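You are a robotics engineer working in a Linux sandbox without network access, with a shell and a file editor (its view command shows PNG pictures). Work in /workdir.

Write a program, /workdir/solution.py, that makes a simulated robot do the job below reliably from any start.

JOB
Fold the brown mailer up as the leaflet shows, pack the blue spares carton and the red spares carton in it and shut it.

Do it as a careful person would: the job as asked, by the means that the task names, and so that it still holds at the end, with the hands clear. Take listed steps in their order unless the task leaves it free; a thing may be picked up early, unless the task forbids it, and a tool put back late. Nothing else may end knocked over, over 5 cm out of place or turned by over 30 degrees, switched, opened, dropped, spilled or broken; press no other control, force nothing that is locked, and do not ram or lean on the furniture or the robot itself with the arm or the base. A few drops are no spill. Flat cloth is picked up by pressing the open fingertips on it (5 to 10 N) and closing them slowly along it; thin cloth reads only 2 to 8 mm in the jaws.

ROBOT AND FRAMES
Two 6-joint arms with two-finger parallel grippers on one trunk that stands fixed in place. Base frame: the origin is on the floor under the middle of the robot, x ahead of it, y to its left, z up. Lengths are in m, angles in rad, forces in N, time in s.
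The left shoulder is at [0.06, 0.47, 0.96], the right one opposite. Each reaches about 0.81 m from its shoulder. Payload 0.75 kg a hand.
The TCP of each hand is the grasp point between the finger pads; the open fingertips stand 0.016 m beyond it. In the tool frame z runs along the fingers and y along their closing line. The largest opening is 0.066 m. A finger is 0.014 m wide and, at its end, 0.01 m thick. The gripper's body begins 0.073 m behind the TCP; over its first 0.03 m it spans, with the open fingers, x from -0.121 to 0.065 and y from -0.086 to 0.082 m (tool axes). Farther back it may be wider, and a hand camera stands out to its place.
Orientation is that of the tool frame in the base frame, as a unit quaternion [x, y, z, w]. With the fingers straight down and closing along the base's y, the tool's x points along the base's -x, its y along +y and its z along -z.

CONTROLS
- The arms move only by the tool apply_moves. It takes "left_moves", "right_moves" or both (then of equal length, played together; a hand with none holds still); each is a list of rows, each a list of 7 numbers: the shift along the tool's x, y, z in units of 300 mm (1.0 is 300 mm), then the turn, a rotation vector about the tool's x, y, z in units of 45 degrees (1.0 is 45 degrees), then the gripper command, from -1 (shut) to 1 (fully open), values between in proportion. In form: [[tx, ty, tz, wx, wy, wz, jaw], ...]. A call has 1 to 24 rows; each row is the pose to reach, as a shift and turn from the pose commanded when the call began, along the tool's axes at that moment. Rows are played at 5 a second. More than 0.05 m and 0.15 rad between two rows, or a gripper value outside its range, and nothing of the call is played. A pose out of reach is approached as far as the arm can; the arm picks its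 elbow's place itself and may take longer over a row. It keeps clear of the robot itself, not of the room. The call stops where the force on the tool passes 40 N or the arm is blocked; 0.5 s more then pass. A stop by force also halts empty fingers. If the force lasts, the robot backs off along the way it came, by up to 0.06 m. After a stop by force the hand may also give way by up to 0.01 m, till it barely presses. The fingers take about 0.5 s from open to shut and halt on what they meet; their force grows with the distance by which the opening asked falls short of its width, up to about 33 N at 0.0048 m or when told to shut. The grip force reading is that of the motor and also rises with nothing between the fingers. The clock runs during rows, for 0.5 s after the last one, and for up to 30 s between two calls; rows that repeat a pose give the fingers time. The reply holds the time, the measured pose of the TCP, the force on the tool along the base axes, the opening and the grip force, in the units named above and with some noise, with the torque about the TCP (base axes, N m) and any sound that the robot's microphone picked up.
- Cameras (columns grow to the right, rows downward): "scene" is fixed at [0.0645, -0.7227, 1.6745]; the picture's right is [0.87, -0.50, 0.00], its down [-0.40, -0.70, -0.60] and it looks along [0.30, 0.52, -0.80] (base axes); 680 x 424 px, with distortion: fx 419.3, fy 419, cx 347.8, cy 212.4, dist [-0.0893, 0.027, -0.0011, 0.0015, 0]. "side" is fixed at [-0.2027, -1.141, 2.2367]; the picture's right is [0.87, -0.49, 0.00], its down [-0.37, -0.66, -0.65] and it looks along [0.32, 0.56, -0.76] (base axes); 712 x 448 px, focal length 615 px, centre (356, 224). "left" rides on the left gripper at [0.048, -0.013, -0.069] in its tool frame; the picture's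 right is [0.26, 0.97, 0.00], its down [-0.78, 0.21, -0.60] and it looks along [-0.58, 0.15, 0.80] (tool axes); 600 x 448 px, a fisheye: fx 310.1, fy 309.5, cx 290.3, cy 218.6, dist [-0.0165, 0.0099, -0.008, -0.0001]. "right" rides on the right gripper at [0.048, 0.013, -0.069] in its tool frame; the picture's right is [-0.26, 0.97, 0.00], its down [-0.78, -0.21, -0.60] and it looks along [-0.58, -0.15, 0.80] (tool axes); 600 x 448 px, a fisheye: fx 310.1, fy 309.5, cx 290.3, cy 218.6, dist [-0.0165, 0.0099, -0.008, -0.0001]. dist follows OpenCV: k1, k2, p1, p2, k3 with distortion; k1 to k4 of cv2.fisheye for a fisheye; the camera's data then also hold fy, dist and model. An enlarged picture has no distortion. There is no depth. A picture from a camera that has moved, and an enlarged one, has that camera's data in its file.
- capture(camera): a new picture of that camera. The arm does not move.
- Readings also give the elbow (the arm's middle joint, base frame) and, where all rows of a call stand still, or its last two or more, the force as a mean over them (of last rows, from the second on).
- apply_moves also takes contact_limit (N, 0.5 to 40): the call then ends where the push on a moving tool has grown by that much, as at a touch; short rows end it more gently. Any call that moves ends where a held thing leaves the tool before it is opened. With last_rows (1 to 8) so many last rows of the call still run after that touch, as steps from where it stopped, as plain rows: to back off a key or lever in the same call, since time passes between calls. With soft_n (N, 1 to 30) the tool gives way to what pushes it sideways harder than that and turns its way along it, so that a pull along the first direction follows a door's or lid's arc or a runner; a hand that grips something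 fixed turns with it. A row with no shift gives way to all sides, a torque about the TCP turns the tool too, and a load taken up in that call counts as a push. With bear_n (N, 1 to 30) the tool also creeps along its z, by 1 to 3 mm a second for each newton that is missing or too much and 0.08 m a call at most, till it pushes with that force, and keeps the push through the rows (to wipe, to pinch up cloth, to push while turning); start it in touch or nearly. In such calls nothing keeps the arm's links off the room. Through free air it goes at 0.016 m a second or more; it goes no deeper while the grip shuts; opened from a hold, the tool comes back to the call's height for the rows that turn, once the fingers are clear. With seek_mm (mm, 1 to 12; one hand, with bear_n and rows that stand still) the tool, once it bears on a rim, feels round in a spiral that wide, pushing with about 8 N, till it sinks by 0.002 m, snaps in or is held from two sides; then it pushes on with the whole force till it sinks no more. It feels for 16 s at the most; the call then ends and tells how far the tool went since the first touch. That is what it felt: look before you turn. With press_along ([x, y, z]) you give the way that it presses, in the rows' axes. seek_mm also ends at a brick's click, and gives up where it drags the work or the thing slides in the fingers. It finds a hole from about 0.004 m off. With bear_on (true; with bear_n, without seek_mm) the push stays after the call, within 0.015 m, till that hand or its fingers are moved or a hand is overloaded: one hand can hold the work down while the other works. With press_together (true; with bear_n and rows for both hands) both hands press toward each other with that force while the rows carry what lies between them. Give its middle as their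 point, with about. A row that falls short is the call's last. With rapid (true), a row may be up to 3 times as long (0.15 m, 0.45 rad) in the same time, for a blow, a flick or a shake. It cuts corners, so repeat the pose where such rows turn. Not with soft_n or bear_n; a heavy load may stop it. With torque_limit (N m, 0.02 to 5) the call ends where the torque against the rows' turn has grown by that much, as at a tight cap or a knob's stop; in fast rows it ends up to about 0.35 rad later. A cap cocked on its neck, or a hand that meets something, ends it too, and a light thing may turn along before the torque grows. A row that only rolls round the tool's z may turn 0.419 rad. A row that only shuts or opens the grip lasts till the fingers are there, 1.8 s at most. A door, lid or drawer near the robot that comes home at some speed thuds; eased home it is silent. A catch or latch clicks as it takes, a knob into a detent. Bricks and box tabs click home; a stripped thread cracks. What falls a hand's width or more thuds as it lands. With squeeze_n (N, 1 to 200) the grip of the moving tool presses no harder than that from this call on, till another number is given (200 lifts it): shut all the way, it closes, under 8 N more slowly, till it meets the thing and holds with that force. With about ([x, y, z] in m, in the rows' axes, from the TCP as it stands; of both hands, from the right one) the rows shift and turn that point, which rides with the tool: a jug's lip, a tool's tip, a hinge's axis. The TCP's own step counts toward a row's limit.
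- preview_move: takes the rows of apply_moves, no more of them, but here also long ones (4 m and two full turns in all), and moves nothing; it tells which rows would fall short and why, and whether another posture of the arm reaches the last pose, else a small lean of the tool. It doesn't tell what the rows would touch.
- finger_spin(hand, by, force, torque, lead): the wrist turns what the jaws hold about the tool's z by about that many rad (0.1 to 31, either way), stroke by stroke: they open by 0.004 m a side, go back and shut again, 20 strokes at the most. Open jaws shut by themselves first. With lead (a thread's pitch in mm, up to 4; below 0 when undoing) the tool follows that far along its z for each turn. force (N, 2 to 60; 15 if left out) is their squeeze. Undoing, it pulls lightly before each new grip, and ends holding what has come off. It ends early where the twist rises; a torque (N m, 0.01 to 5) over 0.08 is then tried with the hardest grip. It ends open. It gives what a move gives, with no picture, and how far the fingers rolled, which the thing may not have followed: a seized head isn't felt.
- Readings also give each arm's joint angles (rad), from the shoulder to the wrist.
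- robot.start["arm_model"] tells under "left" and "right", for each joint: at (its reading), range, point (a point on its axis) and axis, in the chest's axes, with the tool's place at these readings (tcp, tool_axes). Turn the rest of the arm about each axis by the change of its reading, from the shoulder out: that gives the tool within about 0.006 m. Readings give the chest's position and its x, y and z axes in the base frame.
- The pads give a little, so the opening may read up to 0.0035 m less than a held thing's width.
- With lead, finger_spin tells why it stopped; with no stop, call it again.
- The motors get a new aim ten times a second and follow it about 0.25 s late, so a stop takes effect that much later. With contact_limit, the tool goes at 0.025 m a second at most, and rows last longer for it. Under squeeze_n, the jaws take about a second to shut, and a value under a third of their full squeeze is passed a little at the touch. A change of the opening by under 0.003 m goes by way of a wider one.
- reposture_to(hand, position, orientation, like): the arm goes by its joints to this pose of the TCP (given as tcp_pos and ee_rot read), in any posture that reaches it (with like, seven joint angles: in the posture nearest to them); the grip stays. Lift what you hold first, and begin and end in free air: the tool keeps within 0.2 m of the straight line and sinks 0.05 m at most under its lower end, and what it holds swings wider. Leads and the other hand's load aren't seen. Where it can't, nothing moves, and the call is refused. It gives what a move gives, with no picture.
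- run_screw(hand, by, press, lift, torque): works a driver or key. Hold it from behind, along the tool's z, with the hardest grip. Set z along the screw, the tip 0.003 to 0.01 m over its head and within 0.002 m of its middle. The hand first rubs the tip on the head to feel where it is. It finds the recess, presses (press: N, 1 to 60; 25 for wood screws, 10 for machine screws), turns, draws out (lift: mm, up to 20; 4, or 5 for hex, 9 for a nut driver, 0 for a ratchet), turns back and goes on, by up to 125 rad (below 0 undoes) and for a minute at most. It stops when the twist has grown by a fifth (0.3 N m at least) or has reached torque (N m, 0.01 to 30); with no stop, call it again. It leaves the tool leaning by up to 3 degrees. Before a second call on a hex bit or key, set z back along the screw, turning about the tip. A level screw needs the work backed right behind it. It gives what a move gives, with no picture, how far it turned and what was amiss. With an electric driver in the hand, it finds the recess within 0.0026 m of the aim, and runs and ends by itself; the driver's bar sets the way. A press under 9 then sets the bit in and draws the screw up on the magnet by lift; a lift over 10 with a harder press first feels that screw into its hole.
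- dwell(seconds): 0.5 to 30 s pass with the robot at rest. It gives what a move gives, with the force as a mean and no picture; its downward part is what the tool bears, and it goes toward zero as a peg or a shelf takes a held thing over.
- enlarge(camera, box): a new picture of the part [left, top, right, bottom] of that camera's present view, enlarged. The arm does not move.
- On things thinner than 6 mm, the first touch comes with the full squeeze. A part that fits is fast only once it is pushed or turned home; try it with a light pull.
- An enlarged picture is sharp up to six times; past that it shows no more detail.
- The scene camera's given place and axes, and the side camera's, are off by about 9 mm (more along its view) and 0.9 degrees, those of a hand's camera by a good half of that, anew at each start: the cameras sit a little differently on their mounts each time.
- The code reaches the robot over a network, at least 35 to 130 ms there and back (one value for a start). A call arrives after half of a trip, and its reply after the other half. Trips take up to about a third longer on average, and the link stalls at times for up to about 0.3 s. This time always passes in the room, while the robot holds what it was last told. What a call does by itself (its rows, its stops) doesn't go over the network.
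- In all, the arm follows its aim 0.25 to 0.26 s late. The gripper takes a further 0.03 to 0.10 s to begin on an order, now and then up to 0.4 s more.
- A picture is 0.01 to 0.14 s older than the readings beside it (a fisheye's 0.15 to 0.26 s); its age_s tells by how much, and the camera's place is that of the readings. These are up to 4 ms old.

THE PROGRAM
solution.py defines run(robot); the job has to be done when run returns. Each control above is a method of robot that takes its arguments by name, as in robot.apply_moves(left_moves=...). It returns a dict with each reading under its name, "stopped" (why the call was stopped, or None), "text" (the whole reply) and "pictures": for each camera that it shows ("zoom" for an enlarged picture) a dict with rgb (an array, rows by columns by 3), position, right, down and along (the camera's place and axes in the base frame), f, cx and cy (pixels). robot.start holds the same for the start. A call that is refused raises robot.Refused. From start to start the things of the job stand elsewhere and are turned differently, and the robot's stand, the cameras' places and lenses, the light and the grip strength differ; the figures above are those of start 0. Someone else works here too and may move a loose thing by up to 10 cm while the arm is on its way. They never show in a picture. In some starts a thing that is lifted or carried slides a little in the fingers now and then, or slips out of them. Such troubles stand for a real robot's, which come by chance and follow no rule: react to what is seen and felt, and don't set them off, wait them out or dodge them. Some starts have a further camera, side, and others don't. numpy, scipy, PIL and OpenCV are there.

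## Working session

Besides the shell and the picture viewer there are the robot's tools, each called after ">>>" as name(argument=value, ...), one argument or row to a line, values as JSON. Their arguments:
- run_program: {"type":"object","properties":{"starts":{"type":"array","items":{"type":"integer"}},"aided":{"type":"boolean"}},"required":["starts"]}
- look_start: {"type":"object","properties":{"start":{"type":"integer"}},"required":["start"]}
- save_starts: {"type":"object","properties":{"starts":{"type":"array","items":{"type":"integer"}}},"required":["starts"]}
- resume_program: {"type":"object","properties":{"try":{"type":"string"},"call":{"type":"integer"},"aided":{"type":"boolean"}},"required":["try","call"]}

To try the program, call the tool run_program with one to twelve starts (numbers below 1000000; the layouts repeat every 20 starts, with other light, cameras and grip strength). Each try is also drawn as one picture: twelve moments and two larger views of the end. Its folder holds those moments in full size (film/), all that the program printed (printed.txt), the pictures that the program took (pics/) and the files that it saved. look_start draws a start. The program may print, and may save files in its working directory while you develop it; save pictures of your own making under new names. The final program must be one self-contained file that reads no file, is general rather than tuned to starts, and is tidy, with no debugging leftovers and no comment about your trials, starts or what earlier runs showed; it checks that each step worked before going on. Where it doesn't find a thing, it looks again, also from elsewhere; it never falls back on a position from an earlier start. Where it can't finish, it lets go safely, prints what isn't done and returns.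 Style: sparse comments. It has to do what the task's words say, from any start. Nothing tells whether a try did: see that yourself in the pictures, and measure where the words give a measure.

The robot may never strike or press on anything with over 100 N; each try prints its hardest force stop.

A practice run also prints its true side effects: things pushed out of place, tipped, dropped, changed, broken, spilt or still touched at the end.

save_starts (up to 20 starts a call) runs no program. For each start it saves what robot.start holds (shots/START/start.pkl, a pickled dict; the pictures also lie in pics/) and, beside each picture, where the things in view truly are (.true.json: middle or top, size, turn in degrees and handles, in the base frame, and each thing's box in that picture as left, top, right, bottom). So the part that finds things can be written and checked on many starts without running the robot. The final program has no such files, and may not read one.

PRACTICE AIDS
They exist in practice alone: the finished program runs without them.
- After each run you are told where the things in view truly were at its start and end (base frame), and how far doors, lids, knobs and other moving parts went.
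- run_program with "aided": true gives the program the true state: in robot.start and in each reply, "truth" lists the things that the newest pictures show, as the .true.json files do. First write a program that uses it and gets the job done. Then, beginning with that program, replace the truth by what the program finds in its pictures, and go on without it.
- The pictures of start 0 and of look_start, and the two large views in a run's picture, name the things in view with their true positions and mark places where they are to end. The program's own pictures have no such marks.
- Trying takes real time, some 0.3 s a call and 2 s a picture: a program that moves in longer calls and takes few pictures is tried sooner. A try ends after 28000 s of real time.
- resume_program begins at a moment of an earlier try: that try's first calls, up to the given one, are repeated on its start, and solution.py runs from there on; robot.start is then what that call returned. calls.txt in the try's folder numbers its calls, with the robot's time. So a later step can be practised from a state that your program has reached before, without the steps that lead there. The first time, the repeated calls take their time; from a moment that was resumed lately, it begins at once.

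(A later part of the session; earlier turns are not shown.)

```bash
cd /workdir; cat src/f_fold.py
```

```text
# ---------------------------------------------------------------- folding

U, V, Z = np.eye(3)
TAPER = 15


def links(hinge, out, lengths, angles, up=Z):
    """The end of a row of panels that lie along `out` when flat, and the last one's angle."""
    total = np.cumsum(angles)
    return hinge + np.dot(lengths, np.outer(cosd(total), out) + np.outer(sind(total), up)), total[-1]


def lid_links(angles, reach=209.5):
    lengths = np.diff(np.minimum([0, 58.1, 157.9, 209.5], reach))
    return links(np.array([51.5, 0, 1.5]), U, lengths, np.where(lengths > 0, angles, 0))


def side_links(side, angles, u=0.0, reach=120.7):
    lengths = np.diff(np.minimum([0, 57.8, 64.7, 120.7], reach))
    return links(np.array([u, side * 93.3, 1.5]), side * V, lengths, np.where(lengths > 0, angles, 0))


def lid_axes(slope):
    """For the lid at this angle to the table: its crease's place, its way up, its outward normal, and its turn."""
    R = turn(-V * np.radians(slope - 90))
    return np.array([51, 0, 59.6]), R @ Z, R @ U, R


class Folder(Bench):
    """The strokes that fold the mailer."""

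    def __init__(self, robot):
        super().__init__(robot)
        self.way_out = {side: [] for side in SIDES}

    def move(self, ways, **options):
        return super().move(ways, None if self.place is None else PATTERN.skin(self.poses), **options)

    def angle(self, *names):
        return np.array([self.angles.get(name, 0.0) for name in names]).squeeze()

    def home(self, side):
        """From here a hand sees the whole mailer and can turn above it."""
        yaw, shoulder = wrap(self.place[2]), self.arm[side].shoulder
        frame = flat_pose(*self.place[:2], np.clip(yaw, -0.35, 0.35), self.table)
        spot = carry(frame, [-0.02, side * np.interp(abs(yaw), [0.4, 0.75], [0.2, 0.23]), 0.175])
        spot[0] = max(spot[0], 0.3)
        away = (spot - shoulder)[:2]
        spot[:2] = shoulder[:2] + unit(away) * min(np.linalg.norm(away), 0.56)
        return Waypoint(pose(frame[:3, :3] @ stance(-90 * side), spot), OPEN, None)

    def way_in(self, side, *way):
        """These waypoints, the first reached by the joints; they are kept to leave by."""
        self.way_out[side] = [point._replace(jaw=None, push=(0, 0, 0), step=25) for point in way[::-1]]
        return [way[0]._replace(step=None), *way[1:]]

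    def leave(self, side):
        way, self.way_out[side] = self.way_out[side], []
        return [Waypoint(), *way, self.home(side), Waypoint(), Waypoint()]

    def go_home(self, *sides):
        self.move({side: self.leave(side) for side in sides})
        for side in sides:
            if self.arm[side].astray:
                self.jump(side, self.home(side).tip)

    def press(self, side, u, v, R, force, jaw=SHUT):
        """The way to press the fingertips on flat card."""
        z = 4 + np.abs(R[2, :2]) @ [7, 9]
        way = self.way_in(side, self.at(u - 110 * R[0, 2], v - 110 * R[1, 2] + 30 * side * np.cos(self.place[2]), 130, R, jaw), self.at(u, v, z + 12, R, step=25))
        return way + [self.at(u, v, z, R, step=4), self.at(u, v, z, R, push=(0, 0, -force))]

    def hold_middle(self, side):
        return self.press(side, -5, -5, stance(43, 18, 17), 20)

    def hold_rear(self, side):
        return self.press(side, 32, 0, stance(90, -8, -22), 22)

    def hold_side(self, side, force=15):
        return self.press(side, 0, side * 184, stance(90 * side, 0, -14 * side), force)

    def touch(self, point, normal, R, push, width=0, step=30):
        """A fingertip's leading corner at a point of the card whose outward normal is given.

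        With a width the jaws stand that far open, and its sign picks the finger along the tool's y.
        """
        x, y = np.tanh(6 * normal @ R)[:2]
        across = 4.5 * y - width / 2 - 4.5 * np.sign(width) if width else 9 * y
        return self.at(*(point + R @ [7 * x, across, 0]), R, abs(width) / 33 - 1, step, push)

    def behind(self, edge, angle, out, overlap, R, across=0.0, along=0.0, gap=0.0, width=0):
        """A fingertip `overlap` mm past a flap's edge, against its outside, with forces across and along it.

        While the flap is flatter than the finger's face, its edge lies on that face. A width above 0
        uses the outer finger's pad, one below 0 the inner finger's back.
        """
        face = max(angle, np.degrees(np.arctan2(-R[2, 2], -R[:, 2] @ out)) + TAPER * (width <= 0))
        way = lambda a: cosd(a) * out + sind(a) * Z
        point = edge + 1.5 * way(angle - 90) - overlap * way(face) + gap * out
        push = across * way(angle + 90) - along * way(angle)
        return self.touch(point, way(face - 90), R, push, width * np.sign(out @ R[:, 1]))

    def bite(self, side, edge, angle, out, R, most, width=0):
        """Sets a finger down just outside a flap's edge, on the table if that is low; gives how far it reaches under it."""
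        overlap = min(edge[2] - 1.5 - 10 * abs(R[:, 2] @ out) - 7 * abs(R[2, 0]), most)
        start = self.behind(edge, angle, out, overlap, R, gap=7, width=width)
        above = [start._replace(tip=raised(start.tip, z)) for z in (max(110 - edge[2], 50), overlap + 11)]
        down = [start._replace(push=(0, 0, -2.0))] * (2 if overlap < 5 else 0)
        self.move({side: self.way_in(side, above[0]) + [above[1], start._replace(step=4)] + down})
        return overlap

    def stroke(self, side, way, back):
        """Plays a stroke whose first waypoint makes the touch, then eases back and keeps the way out."""
        down = self.arm[side].push
        touch = way[0]._replace(push=way[0].push + down)
        self.move({side: [way[0]._replace(step=3, push=down), touch, touch]})
        self.trace(side, 'touch')
        self.move({side: [*way, way[-1]]})
        self.trace(side, 'stroke', True)
        self.move({side: back})
        self.way_out[side] = [self.rise(side, max(50, 130 - self.where(side)[2]))]

    def lift_lid(self):
        """Lifts the tuck's edge, so that the back wall keeps an angle."""
        rest = self.angle('back', 'lid', 'tuck')
        edge = lambda more: lid_links(rest + [more, np.interp(more, [0, 12, 30], [0, 13, 20]), min(more / 3, 5)])
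        lean = lambda angle: stance(-90, np.interp(angle, [40, 85], [1.5, -15]), np.interp(angle, [40, 85], [0, -12]))
        overlap = self.bite(LEFT, edge(0)[0] + 40 * V, edge(0)[1], U, lean(edge(0)[1]), 15)

        def point(more, force, gap=0):
            spot, angle = edge(more)
            along = np.interp(angle, [25, 75], [4 if overlap < 5 else 2.5, 1])
            return self.behind(spot + 40 * V, angle, U, overlap, lean(angle), 1.2 * force * min(more / 10, 1), force * along, gap)

        mores = np.r_[0, 0.5, 2:12:2, 12:58 - rest[0]:3]
        low = max(0.6 * (rest[0] + mores[-1]) - 12 - rest[0], 4)
        self.stroke(LEFT, [point(more, 1) for more in mores],
                    [point(more, 0.4) for more in np.arange(mores[-2], low, -6)] + [point(low, 0, 22)._replace(step=8)])

    def fold_back(self, most, wait=0):
        """Pushes the back wall over past upright, sliding down the lid to the wall itself."""
        rest = self.angle('back', 'lid', 'tuck')

        def point(angle, force, gap=0.0):
            overlap = np.interp(angle, [65, 85, 125], [32, 45, 161])
            R = stance(0, -np.interp(angle, [20, 50, 115, 160], [0, 20, 20, 0]), -np.interp(angle, [20, 50], [12, 8]))
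            angles = np.r_[angle, rest[1:] + force * np.interp(overlap, [32, 150], [10, 0]) * np.array([1, 0.2])]
            across = force * np.interp(angle, [125, 155], [140, 360]) / (209.5 - overlap)
            if angle < 66:
                return self.behind(*lid_links(angles), U, overlap, R, across, force * np.interp(angle, [20, 50], [1.5, 0.4]), gap)
            return self.behind(*lid_links(angles, 209.5 - overlap), U, 0, R, across)

        first = point(rest[0], 0, 14)
        self.move({LEFT: self.way_in(LEFT, first._replace(tip=raised(first.tip, 80))) + [first]})
        self.move({LEFT: [point(rest[0], 0)] + [point(a, 1) for a in np.r_[rest[0] + 8:most:5, [most] * (2 + 5 * wait)]]})
        self.trace(LEFT, 'fold back', True)
        self.move({LEFT: [point(a, 0.5 * (a > 95)) for a in np.arange(most - 6, 62, -7)]})
        self.way_out[LEFT] = [self.rise(LEFT, 60)]

    def lift_front(self):
        rest, R = float(self.angle('front')), stance(-90, -1.5, 0)
        edge = lambda angle: links(np.array([-51.5, -43, 1.5]), -U, [57.5], [angle])
        overlap = self.bite(RIGHT, *edge(rest), -U, R, 10)

        def point(angle, force, gap=0):
            along = np.interp(angle, [20, 65], [6, 2.5])
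            return self.behind(*edge(angle), -U, overlap, R, 2.4 * force * min((angle - rest) / 15, 1), force * along, gap)

        self.stroke(RIGHT, [point(angle, 1) for angle in np.r_[rest, rest + 3:72:5]],
                    [point(angle, 0.4) for angle in (60, 50, 40)] + [point(30, 0, 10)])

    def fold_front(self, most, wait=0):
        """Pushes the lifted front wall over past upright with a pad."""
        rest = float(self.angle('front'))
        edge = lambda angle: links(np.array([-51.5, -66, 1.5]), -U, [57.5], [angle])
        lean = lambda angle: stance(-90, np.interp(angle, [60, 140], [4, 12]), 14)
        width = lambda angle: np.interp(angle, [30, 90], [66, 26])
        overlap = self.bite(RIGHT, *edge(rest), -U, lean(rest), 14, width(rest))

        def point(angle, force, gap=0):
            across = min((angle - rest) / 15, 1) * np.interp(angle, [125, 145], [175, 230]) / (57.5 - overlap * (angle > 90))
            along = np.interp(angle, [25, 75], [4, 0])
            return self.behind(*edge(angle), -U, overlap, lean(angle), force * across, force * along, gap, width(angle))

        low = 0.6 * most - 14
        self.stroke(RIGHT, [point(angle, 1) for angle in np.r_[rest, rest + 3:most:5, most]] + [point(most, 1)] * (5 * wait),
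                    [point(angle, 0.5 * (angle > low + 20)) for angle in np.arange(most - 6, low, -8)] + [point(low, 0, 10)])

    def lift_side(self, side):
        """Lifts a side wall's edge, so that a finger can get behind it."""
        rest, R = self.angle(('outer', side), ('top', side), ('inner', side)), stance(180, 0, 1.5 * side)
        edge = lambda more: side_links(side, rest + [more, np.interp(more, [0, 12, 30], [0, 10, 16]), np.interp(more, [0, 12, 30], [0, 9, 13])], -22)
        overlap = self.bite(side, *edge(0), side * V, R, 15)

        def point(more, force, gap=0):
            spot, angle = edge(more)
            along = np.interp(angle, [25, 75], [4 if overlap < 5 else 2.5, 1])
            return self.behind(spot, angle, side * V, overlap, R, force * min(more / 10, 1), force * along, gap)

        mores = np.r_[0, 1, 3:12:3, 12:48 - rest[0]:4]
        self.stroke(side, [point(more, 1) for more in mores],
                    [point(more, 0.4) for more in mores[-3:4:-2]] + [point(mores[5], 0, 18)._replace(step=8)])

    def from_side(self, side, first):
        """Brings a nearly level finger in from beside the mailer."""
        shifted = lambda v, z: first._replace(tip=pose(p=self.base[:3, :3] @ [0, side * v, z]) @ first.tip)
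        self.move({side: self.way_in(side, shifted(0.05, 0.1), shifted(0.04, 0.01)) + [first._replace(step=12)]})

    def fold_ear(self, wall, side, most, wait=0):
        """Pushes an ear round past square; the wall gives way a little, first forward and then back."""
        end = 1 if wall == 'back' else -1
        stands, rest = self.angle(wall, (wall + ' ear', side))

        def point(angle, force, gap=0.0):
            tilt = np.interp(angle, [0, 25, 45, 90, 130], [stands, min(stands + 8, 90), min(stands + 8, 90), 74, 68])
            reach = np.interp(angle, [70, 105, 140], [36, 18, 30])
            up, out = end * cosd(tilt) * U + sind(tilt) * Z, end * sind(tilt) * U - cosd(tilt) * Z
            way = lambda a: side * cosd(a) * V - sind(a) * out
            spot = np.array([end * 51.5, side * 90, 1.5]) + 26 * up + reach * way(angle) + (1.5 + gap) * way(angle - 90)
            R = stance(-side * (86 + 4 * end), end * np.interp(angle, [80, 140], [0, 6]), -54 * side)
            return self.touch(spot, way(angle - 90), R, force * (1.5 * way(angle + 90) + 0.5 * (angle > 55) * unit(out + Z)))

        self.from_side(side, point(rest, 0, 12))
        way = [point(rest, 0)._replace(step=4)] + [point(a, 1) for a in np.r_[rest + 4:most:8, most]]
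        for k in range(0, len(way), 12):
            self.move({side: way[k:k + 12]})
            self.trace(side, 'ear', True)
        self.move({side: [way[-1]] * (1 + 5 * wait)})
        self.move({side: [point(a, 0.5 * (a > 110)) for a in np.arange(most - 10, 80, -10)] + [point(85, 0, 20)]})
        self.way_out[side] = [Waypoint(pose(p=self.base[:3, :3] @ [0, side * 0.04, 0.1]) @ self.arm[side].aim)]

    def right_wall(self, wall, side):
        """Pushes a wall that leans out upright again."""
        end, R = 1 if wall == 'back' else -1, stance(-85 * side, 0, -58 * side)

        def point(angle, force, gap=0.0):
            way = lambda a: end * cosd(a) * U + sind(a) * Z
            spot = np.array([end * 51.5, side * 82, 1.5]) + 34 * way(angle) + (4 + gap) * way(angle - 90)
            return self.touch(spot, way(angle - 90), R, force * way(angle + 90))

        stands = float(self.angle(wall))
        self.from_side(side, point(stands, 0, 12))
        self.move({side: [point(a, 1.0)._replace(step=4) for a in (stands, 96, 96, 96)]})
        self.trace(side, 'right', True)
        self.move({side: [point(80, 0)._replace(step=3), point(75, 0, 8)]})

    def hold_base(self, side, force=15):
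        return self.press(side, -8, side * 31, stance(180, 8, -24 * side), force)

    def roll_side(self, side):
        """Pushes a lifted side wall up and its inner wall over, till the jaws straddle it."""
        rest, out, u = self.angle(('outer', side), ('top', side), ('inner', side)), side * V, -14
        lean = lambda outer: stance(180, np.interp(outer, [50, 90], [4, 10]), -side * np.interp(outer, [50, 90], [6, 17]))
        overlap = self.bite(side, *side_links(side, rest, u), out, lean(rest[0]), 24, -42)
        way = []
        for outer in np.r_[rest[0]:91:6, 91]:
            bent = min((outer - rest[0]) / 12, 1)
            edge, angle = side_links(side, [outer, *(rest[1:] + bent * np.array([14, 11]))], u)
            way.append(self.behind(edge, angle, out, np.interp(angle, [60, 90], [overlap, 24]), lean(outer), bent,
                                   np.interp(angle, [25, 75], [2.5, 0.3]), width=-42))
        self.move({side: [way[0]._replace(step=3)] + way[1:]})
        self.trace(side, 'outer up', True)
        way = [self.behind(*side_links(side, [91, top, np.interp(top, [15, 90], [11, 15])], u, 64.7 + 33), out, 0, lean(90), 2.2, width=-42)
               for top in np.r_[rest[1] + 24:70:10, 70]]
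        self.move({side: way + [way[-1]]})
        self.trace(side, 'over', True)

    def pinch_side(self, side):
        """Goes down astride the side wall and strokes its tab home; False if no click was heard."""
        def grip(z, lean, width, force=3):
            return self.at(-14, side * (95 - max(width, 10) / 2), z - sind(lean) * width / 2, stance(180, 10, -lean * side),
                           width / 33 - 1, 3, -force * Z)

        clicks = self.clicks
        self.move({side: [grip(*stage) for stage in ((58, 16, 42), (48, 12, 42), (38, 8, 39), (28, 4, 34), (23, 0, 28), (22, 0, 20))]})
        self.trace(side, 'astride', True)
        for width in (10.5, 9.5, 8.8, 8):
            self.move({side: [grip(26, 0, 14)] * 4 + [grip(26, 0, width)] * 2 + [grip(13, 0, width, 4 + 4 * (10.5 - width))] * 5})
            self.trace(side, 'pinch', True)
            if self.clicks > clicks:
                break
        self.move({side: [grip(16, 0, 30, 0)] * 3 + [self.rise(side, 70, step=15)]})
        self.way_out[side] = [self.rise(side, 50)]
        return self.clicks > clicks

    def hold_front(self, side, facing=None, force=8):
        """The way to pinch the front wall and press it on the table."""
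        front = min(float(self.angle('front')), 89)
        R, jaw = stance(facing or 90 * side, 90 - front, -8 * side), 0.1
        grip = lambda reach, *more, **rest: self.at(*links(np.array([-51.5, side * 12, 1.5]), -U, [reach], [front])[0], R, *more, **rest)
        way = self.way_in(side, grip(150, jaw), grip(80), grip(32, step=15))
        self.way_out[side] = [grip(32, jaw)] * 3 + self.way_out[side]
        return way + [grip(32)] + [grip(32, SHUT)] * 4 + [grip(32, push=-force * Z)]

    @property
    def slope(self):
        """The lid's angle to the table; any push from behind brings it a little past upright."""
        return max(self.angle('back', 'lid').sum(), 98)

    def astride_wing(self, side, slope, width, depth, push=(0, 0, 0), jaw=None):
        """Jaws from the side round the lid and its folded wing, the rear one on the lid."""
        hinge, up, out, R = lid_axes(slope)
        spot = hinge + side * (82 - depth) * V + 62 * up + (1.5 - width / 2) * out
        return self.at(*spot, R @ stance(90 * side, 0, -60 * side), width / 33 - 1 if jaw is None else jaw, 8, push)

    def fold_wing(self, side):
        """Pushes a wing round with the front finger, then pinches it flat on the lid."""
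        slope, rest = self.slope, float(self.angle(('wing', side)))
        hinge, up, out, R = lid_axes(slope)
        R = R @ stance(90 * side, 0, -60 * side)
        way = lambda a: side * cosd(a) * V - sind(a) * out

        def point(angle, force, gap=0.0):
            reach, height = np.interp(angle, [70, 110], [37, 27]), np.interp(angle, [40, 110], [54, 62])
            spot = hinge + side * 82 * V + height * up + reach * way(angle) + (1.5 + gap) * way(angle - 90)
            return self.touch(spot, way(angle - 90), R, force * way(angle + 90), -50 * np.sign(out @ R[:, 1]))

        self.from_side(side, point(rest, 0, 26))
        self.move({side: [point(rest, 0)._replace(step=5)] + [point(a, 1.5) for a in np.arange(rest + 4, 60, 8)]})
        self.trace(side, 'wing', True)
        self.move({side: [point(a, 1.5) for a in np.arange(62, 126, 8)]})
        self.trace(side, 'wing', True)
        self.move({side: [self.astride_wing(side, slope, width, depth) for width, depth in
                          ((36, 16), (30, 20), (24, 24), (17, 27), (10, 28), (4, 28), (0, 28), (0, 28), (0, 28))]})
        self.trace(side, 'wing flat', True)
        self.way_out[side] = []

    def free_wing(self, side):
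        """The way to draw the fingers off the pinched wing."""
        slope, tip = self.slope, self.arm[side].tip
        out = lid_axes(slope)[2]
        stages = ((10, 0), (20, 2), (30, 8), (42, 18), (48, 32), (48, 58)) if slope < 120 else ((9, 0), (9, 0), (12, 14), (12, 30), (6, 58))
        way = [Waypoint(pose(p=self.base[:3, :3] @ (side * back * V - (width - 5) / 2 * out) / 1000) @ tip, width / 33 - 1, 8)
               for width, back in stages]
        self.way_out[side] = [way[-1]._replace(tip=pose(p=self.base[:3, :3] @ [0, side * 0.04, 0.015]) @ way[-1].tip, step=25)]
        return way

    def clamp(self, side, slope, push=(0, 0, 0)):
        return self.astride_wing(side, slope, 4, 28, push - 5 * Z, SHUT)

    def tilt_lid(self, side, slope):
        """Leans the lid by its pinched wing."""
        self.move({side: [self.clamp(side, a) for a in np.linspace(self.slope, slope, 10)]})
        self.angles.update(back=90.5, lid=slope - 90.5)

    def tuck_in(self, side, most):
        """Pushes the tuck round and lowers it behind the front wall, the other hand leading the lid by its wing."""
        start, rest = self.slope, float(self.angle('tuck'))
        way = lambda a: cosd(a) * U + sind(a) * Z

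        def point(slope, angle, force, gap=0.0):
            hinge, up, _, _ = lid_axes(slope)
            heading = slope + angle
            spot = hinge + 99.8 * up - 28 * side * V + np.interp(angle, [30, 110], [37, 26]) * way(heading) + (1.5 + gap) * way(heading - 90)
            R = stance(90 * side, np.interp(heading, [170, 270], [0, 20]), -17 * side)
            return self.touch(spot, way(heading - 90), R, force * way(heading + 90), -60 * np.sign(R[0, 1]))

        def lead(stages):
            points = [point(*stage) for stage in stages]
            self.move({side: points, -side: [self.clamp(-side, slope, -force * way(slope + angle + 90)) for slope, angle, force in stages]})

        first = point(start, rest, 0, 15)
        self.move({side: self.way_in(side, first._replace(tip=raised(first.tip, 40))) + [first._replace(step=12)]})
        lead([(start, rest, 0)] + [(start, a, np.interp(a, [rest, rest + 15, most], [0, 3, 4.5])) for a in np.r_[rest + 5:most:8, most]])
        self.trace(side, 'tuck', True)
        self.trace(-side, 'holder')
        lead([(slope, most, 4.5) for slope in np.linspace(start, 156, 12)] + [(156, most, 4.5)])
        self.trace(side, 'in', True)
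        self.trace(-side, 'holder')
        lead([(156, most - 6, 2), (156, most - 14, 0), (156, most - 30, 0)])
        self.angles.update(back=90.5, lid=156 - 90.5, tuck=103)
        self.way_out[side] = [self.rise(side, 70)]

    def on_lid(self, side, slope, force):
        hinge, up, out, _ = lid_axes(slope)
        return self.touch(hinge + 80 * up + 1.5 * out + 10 * side * V, out, stance(90 * side, 0, -14 * side), -force * Z, step=6)

    def shut_lid(self, side):
        """Keeps the lid down while the other hand lets go of its wing, then presses it home."""
        start = self.slope
        first = self.on_lid(side, start, 0)
        self.move({side: self.way_in(side, first._replace(tip=raised(first.tip, 70))) + [first]})
        self.move({-side: self.free_wing(-side)})
        self.trace(side, 'free', True)
        self.go_home(-side)
        self.trace(side, 'free', True)
        self.move({side: [self.on_lid(side, slope, 3) for slope in np.arange(start + 2, 181, 3)] + [self.on_lid(side, 181, 7)] * 15})
        self.trace(side, 'down', True)
        self.way_out[side] = [self.rise(side, 12, step=3), self.rise(side, 90)]
```

```bash
cd /workdir; cat src/g_pack.py
```

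```text
# ---------------------------------------------------------------- the cartons

GRASP_LEAN = 15
SURE = 0.45
SWING_SPOT = np.array([0.41, -0.15])


def holding(spot, z, heading):
    """The pose of fingertips that hold a carton with its middle over this spot."""
    R = turn([0, 0, heading]) @ stance(180, GRASP_LEAN)
    return pose(R, [*(spot + 0.0065 * R[:2, 2]), z])


class Packer(Folder):
    """Finds, slides, picks and stows the cartons."""

    def __init__(self, robot):
        super().__init__(robot)
        self.cartons = {}
        self.packed = {}

    def inside(self, place):
        u, v, _ = carry(inverse(self.base), [*place[:2], self.table]) * 1000
        return bool(self.locked) and abs(u) < 53 and abs(v) < 90

    def note_carton(self, colour, sights):
        """Notes where a carton lies: on the table by its place, in the mailer by its (u, v, yaw)."""
        share, place = max((seek_carton(sight, colour, self.table, self.poses) for sight in sights), key=lambda fit: fit[0])
        if share > SURE and self.inside(place):
            self.cartons.pop(colour, None)
            self.packed[colour] = np.r_[carry(inverse(self.base), [*place[:2], 0])[:2], place[2] - self.place[2]]
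        elif share > SURE:
            self.packed.pop(colour, None)
            self.cartons[colour] = place
        return share > SURE

    def find_carton(self, colour):
        """Looks for a carton with one camera after another, and from several places."""
        if self.note_carton(colour, [self.see(RIGHT)]):
            return
        for side, middle in ((RIGHT, (0.55, -0.1)), (LEFT, (0.55, 0.12)), (RIGHT, self.place[:2]), (LEFT, self.place[:2]),
                             (RIGHT, (0.62, -0.2)), (RIGHT, (0.3, -0.15)), (LEFT, (0.4, 0.3))):
            spot = Waypoint(self.stand_by(side, np.array(middle), 0.25, out=0.1), OPEN, None)
            self.move({side: self.way_in(side, spot) + [Waypoint()] * 2})
            found = self.note_carton(colour, [self.see(side)]) or self.note_carton(colour, [self.capture('scene')])
            self.go_home(side)
            if found:
                return
        raise Failed('the %s carton was not found' % colour)

    def obstacles(self, colour):
        others = [carton_points(other, place, self.table) for other, place in self.cartons.items() if other != colour]
        return np.vstack([PATTERN.skin(self.poses), *others])

    def hover(self, side, colour, aim, jaw):
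        """Goes over the carton and looks; False if it is no longer there. `aim` gives the fingers' pose on it."""
        self.move({side: self.way_in(side, Waypoint(raised(aim(), 170), OPEN)) + [Waypoint(raised(aim(), 60))] * 3})
        for _ in range(2):
            before = self.cartons[colour]
            if not self.note_carton(colour, [self.see(side)]) or colour not in self.cartons:
                break
            shift = apart(before, self.cartons[colour]) * [1, 1, 0]
            if np.linalg.norm(shift) > 0.035 or abs(np.sin(self.cartons[colour][2] - before[2])) > 0.3:
                self.go_home(side)
                return False
            self.move({side: [Waypoint(raised(aim(), 40), jaw)] * 3})
            if np.linalg.norm(shift) < 0.012:
                return True
        self.go_home(side)
        self.find_carton(colour)
        return False

    def pressing(self, side, spot, facing):
        """Shut fingertips on top of a carton at this spot, leaning out as far as the reach needs."""
        away = spot[:2] - self.arm[side].shoulder[:2]
        lean = np.interp(np.linalg.norm(away), [0.54, 0.69, 0.735], [0, 33, 50])
        R = turn([0, 0, np.arctan2(away[1], away[0])]) @ stance(facing, lean)
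        edge = np.abs(R[2, :2]) @ [0.007, 0.009]
        return pose(R, [*(spot[:2] + unit(away) * edge), self.table + 0.018 + edge])

    def plan_slide(self, colour, wanted):
        """The hand, its facing and the nearest wanted spot to which it can slide the carton; or None."""
        start, things = self.cartons[colour][:2], self.obstacles(colour)
        low = cKDTree(things[things[:, 2] < self.table + 0.025, :2])
        spots = np.mgrid[0.28:0.645:0.01, min(start[1], -0.11):0.31:0.01].reshape(2, -1).T
        spots = spots[wanted(spots) & (low.query(spots)[0] > 0.045)]
        spots = spots[np.argsort(np.linalg.norm(spots - start, axis=1))]
        for side in sorted(SIDES, key=lambda side: np.linalg.norm(start - self.arm[side].shoulder[:2])):
            other = self.arm[-side].hull()
            for spot in spots:
                path = np.linspace(start, spot, 9)
                if (np.linalg.norm(path - self.arm[side].shoulder[:2], axis=1).max() > 0.735
                        or low.query(path)[0].min() < min(0.036, low.query(start)[0] - 0.002)):
                    continue
                for facing in (0, 50, -50, 90, -90):
                    tips = [self.pressing(side, point, facing) for point in path[::2]]
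                    ends = [raised(tip, mm) for tip in tips[::4] for mm in (60, 115, 170)]
                    if (all(hand_gap(tip, 0, things) > 10 for tip in tips + ends[3:])
                            and all(hand_gap(tip, 66, things) > 10 for tip in ends[:3])
                            and all(hand_gap(tip, 66, other) > 30 for tip in ends)
                            and all(self.arm[side].posture(tip) is not None for tip in (tips[0], tips[-1], ends[2]))):
                        return side, facing, spot
        return None

    def slide(self, colour, side, facing, spot):
        aim = lambda: self.pressing(side, self.cartons[colour], facing)
        if not self.hover(side, colour, aim, SHUT):
            return
        start = self.cartons[colour][:2]
        push = np.r_[2 * unit(spot - start), -5]
        path = np.linspace(start, spot, int(np.linalg.norm(spot - start) / 0.012) + 2)
        self.move({side: [Waypoint(raised(aim(), 10), step=15), Waypoint(aim(), step=4), Waypoint(push=-5 * Z), Waypoint()._replace(push=-5 * Z)]
                   + [Waypoint(self.pressing(side, point, facing), push=push) for point in path] + [Waypoint(push=-5 * Z)]})
        self.trace(side, 'slid', True)
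        self.cartons[colour] = np.r_[spot, self.cartons[colour][2]]
        self.move({side: [self.rise(side, 0), self.rise(side, 12, step=4), self.rise(side, 70, OPEN)] + [Waypoint()] * 3})
        seen = self.note_carton(colour, [self.see(side)])
        self.way_out[side] = [self.rise(side, 100)]
        self.go_home(side)
        if not seen:
            self.find_carton(colour)

    def grasping(self, colour, heading):
        """Fingers across the carton's short side, leaning along it toward this heading."""
        return holding(self.cartons[colour][:2], self.table + 0.005, heading)

    def over(self, u, v, z, less=0.0):
        return holding(carry(self.base, [u / 1000, v / 1000, 0])[:2], self.table + z / 1000, self.place[2] - less)

    def route(self, grasp, v):
        """The poses that carry a carton from its grasp to over its place in the mailer, turning it the way the wrist can."""
        arm, entry = self.arm[RIGHT], self.over(-30, -165, 84, 0.35)
        bearing = lambda way: np.arctan2(way[1], way[0])
        start = bearing(grasp[:2, 2]) + bearing(SWING_SPOT - arm.shoulder[:2]) - bearing(grasp[:3, 3] - arm.shoulder)
        q, change = arm.posture(grasp), wrap(bearing(entry[:2, 2]) - start)
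        if q is not None and abs(q[5] - change) > np.pi:
            change -= 2 * np.pi * np.sign(change)
        swing = [holding(SWING_SPOT, self.table + 0.035, heading) for heading in np.linspace(start, start + change, 12)]
        return [raised(grasp, 30), *swing, entry, self.over(-10, v, 84), self.over(-7, v, 24)]

    def plan_pick(self, colour, v):
        """A heading with which the right hand can pick the carton as it lies, and carry it; or None."""
        things, yaw = self.obstacles(colour), self.cartons[colour][2]
        headings = yaw + np.radians([0, 180, 8, -8, 188, 172])
        for heading in sorted(headings, key=lambda h: 20 * abs(np.sin(h - yaw)) - np.cos(h - self.place[2])):
            grasp = self.grasping(colour, heading)
            route = self.route(grasp, v)
            way = [A @ nudge(between(A, B) * share) for A, B in zip(route, route[1:-2]) for share in (0.3, 0.6, 1)]
            if (all(hand_gap(tip, 45, things) > 8 for tip in way)
                    and all(hand_gap(raised(grasp, mm), 62, things) > 6 for mm in (0, 60, 115, 170))
                    and self.arm[RIGHT].reaches(raised(grasp, 60), grasp, *route)):
                return heading
        return None

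    def stow(self, colour, heading, v):
        """Picks the carton and sets it down in the mailer; if it slips, it is sought where it has landed."""
        arm, width = self.arm[RIGHT], CARTONS[colour][1]
        aim = lambda: self.grasping(colour, heading)
        holds = lambda: abs(arm.width * 1000 - width + 1) < 5
        if not self.hover(RIGHT, colour, aim, (width + 21) / 33 - 1):
            return
        self.move({RIGHT: [Waypoint(raised(aim(), 18), step=12), Waypoint(aim(), step=5), Waypoint()] + [Waypoint(jaw=SHUT)] * 5})
        self.trace(RIGHT, 'grasp', True)
        route = self.route(aim(), v)
        ways = ([Waypoint(route[0], step=8)], [Waypoint(tip, step=16) for tip in route[1:]], [Waypoint(self.over(-7, v, 10), step=4), Waypoint()])
        placed = all(holds() and self.move({RIGHT: way}, carrying=True) for way in ways) and holds()
        self.trace(RIGHT, 'carry', True)
        self.move({RIGHT: [Waypoint(jaw=(width + 12) / 33 - 1)] * 4})
        self.move({RIGHT: [self.rise(RIGHT, 15, step=5), self.rise(RIGHT, max(95 - self.where(RIGHT)[2], 15), step=15)] + [Waypoint(jaw=OPEN)] * 3})
        seen = self.note_carton(colour, [self.see(RIGHT)])
        self.way_out[RIGHT] = [Waypoint(pose(p=self.base[:3, :3] @ [-0.01, 0, 0.05]) @ arm.aim)]
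        self.go_home(RIGHT)
        if not seen:
            self.find_carton(colour)
        if placed and colour in self.packed:
            self.packed[colour][1] = v / 1000
```

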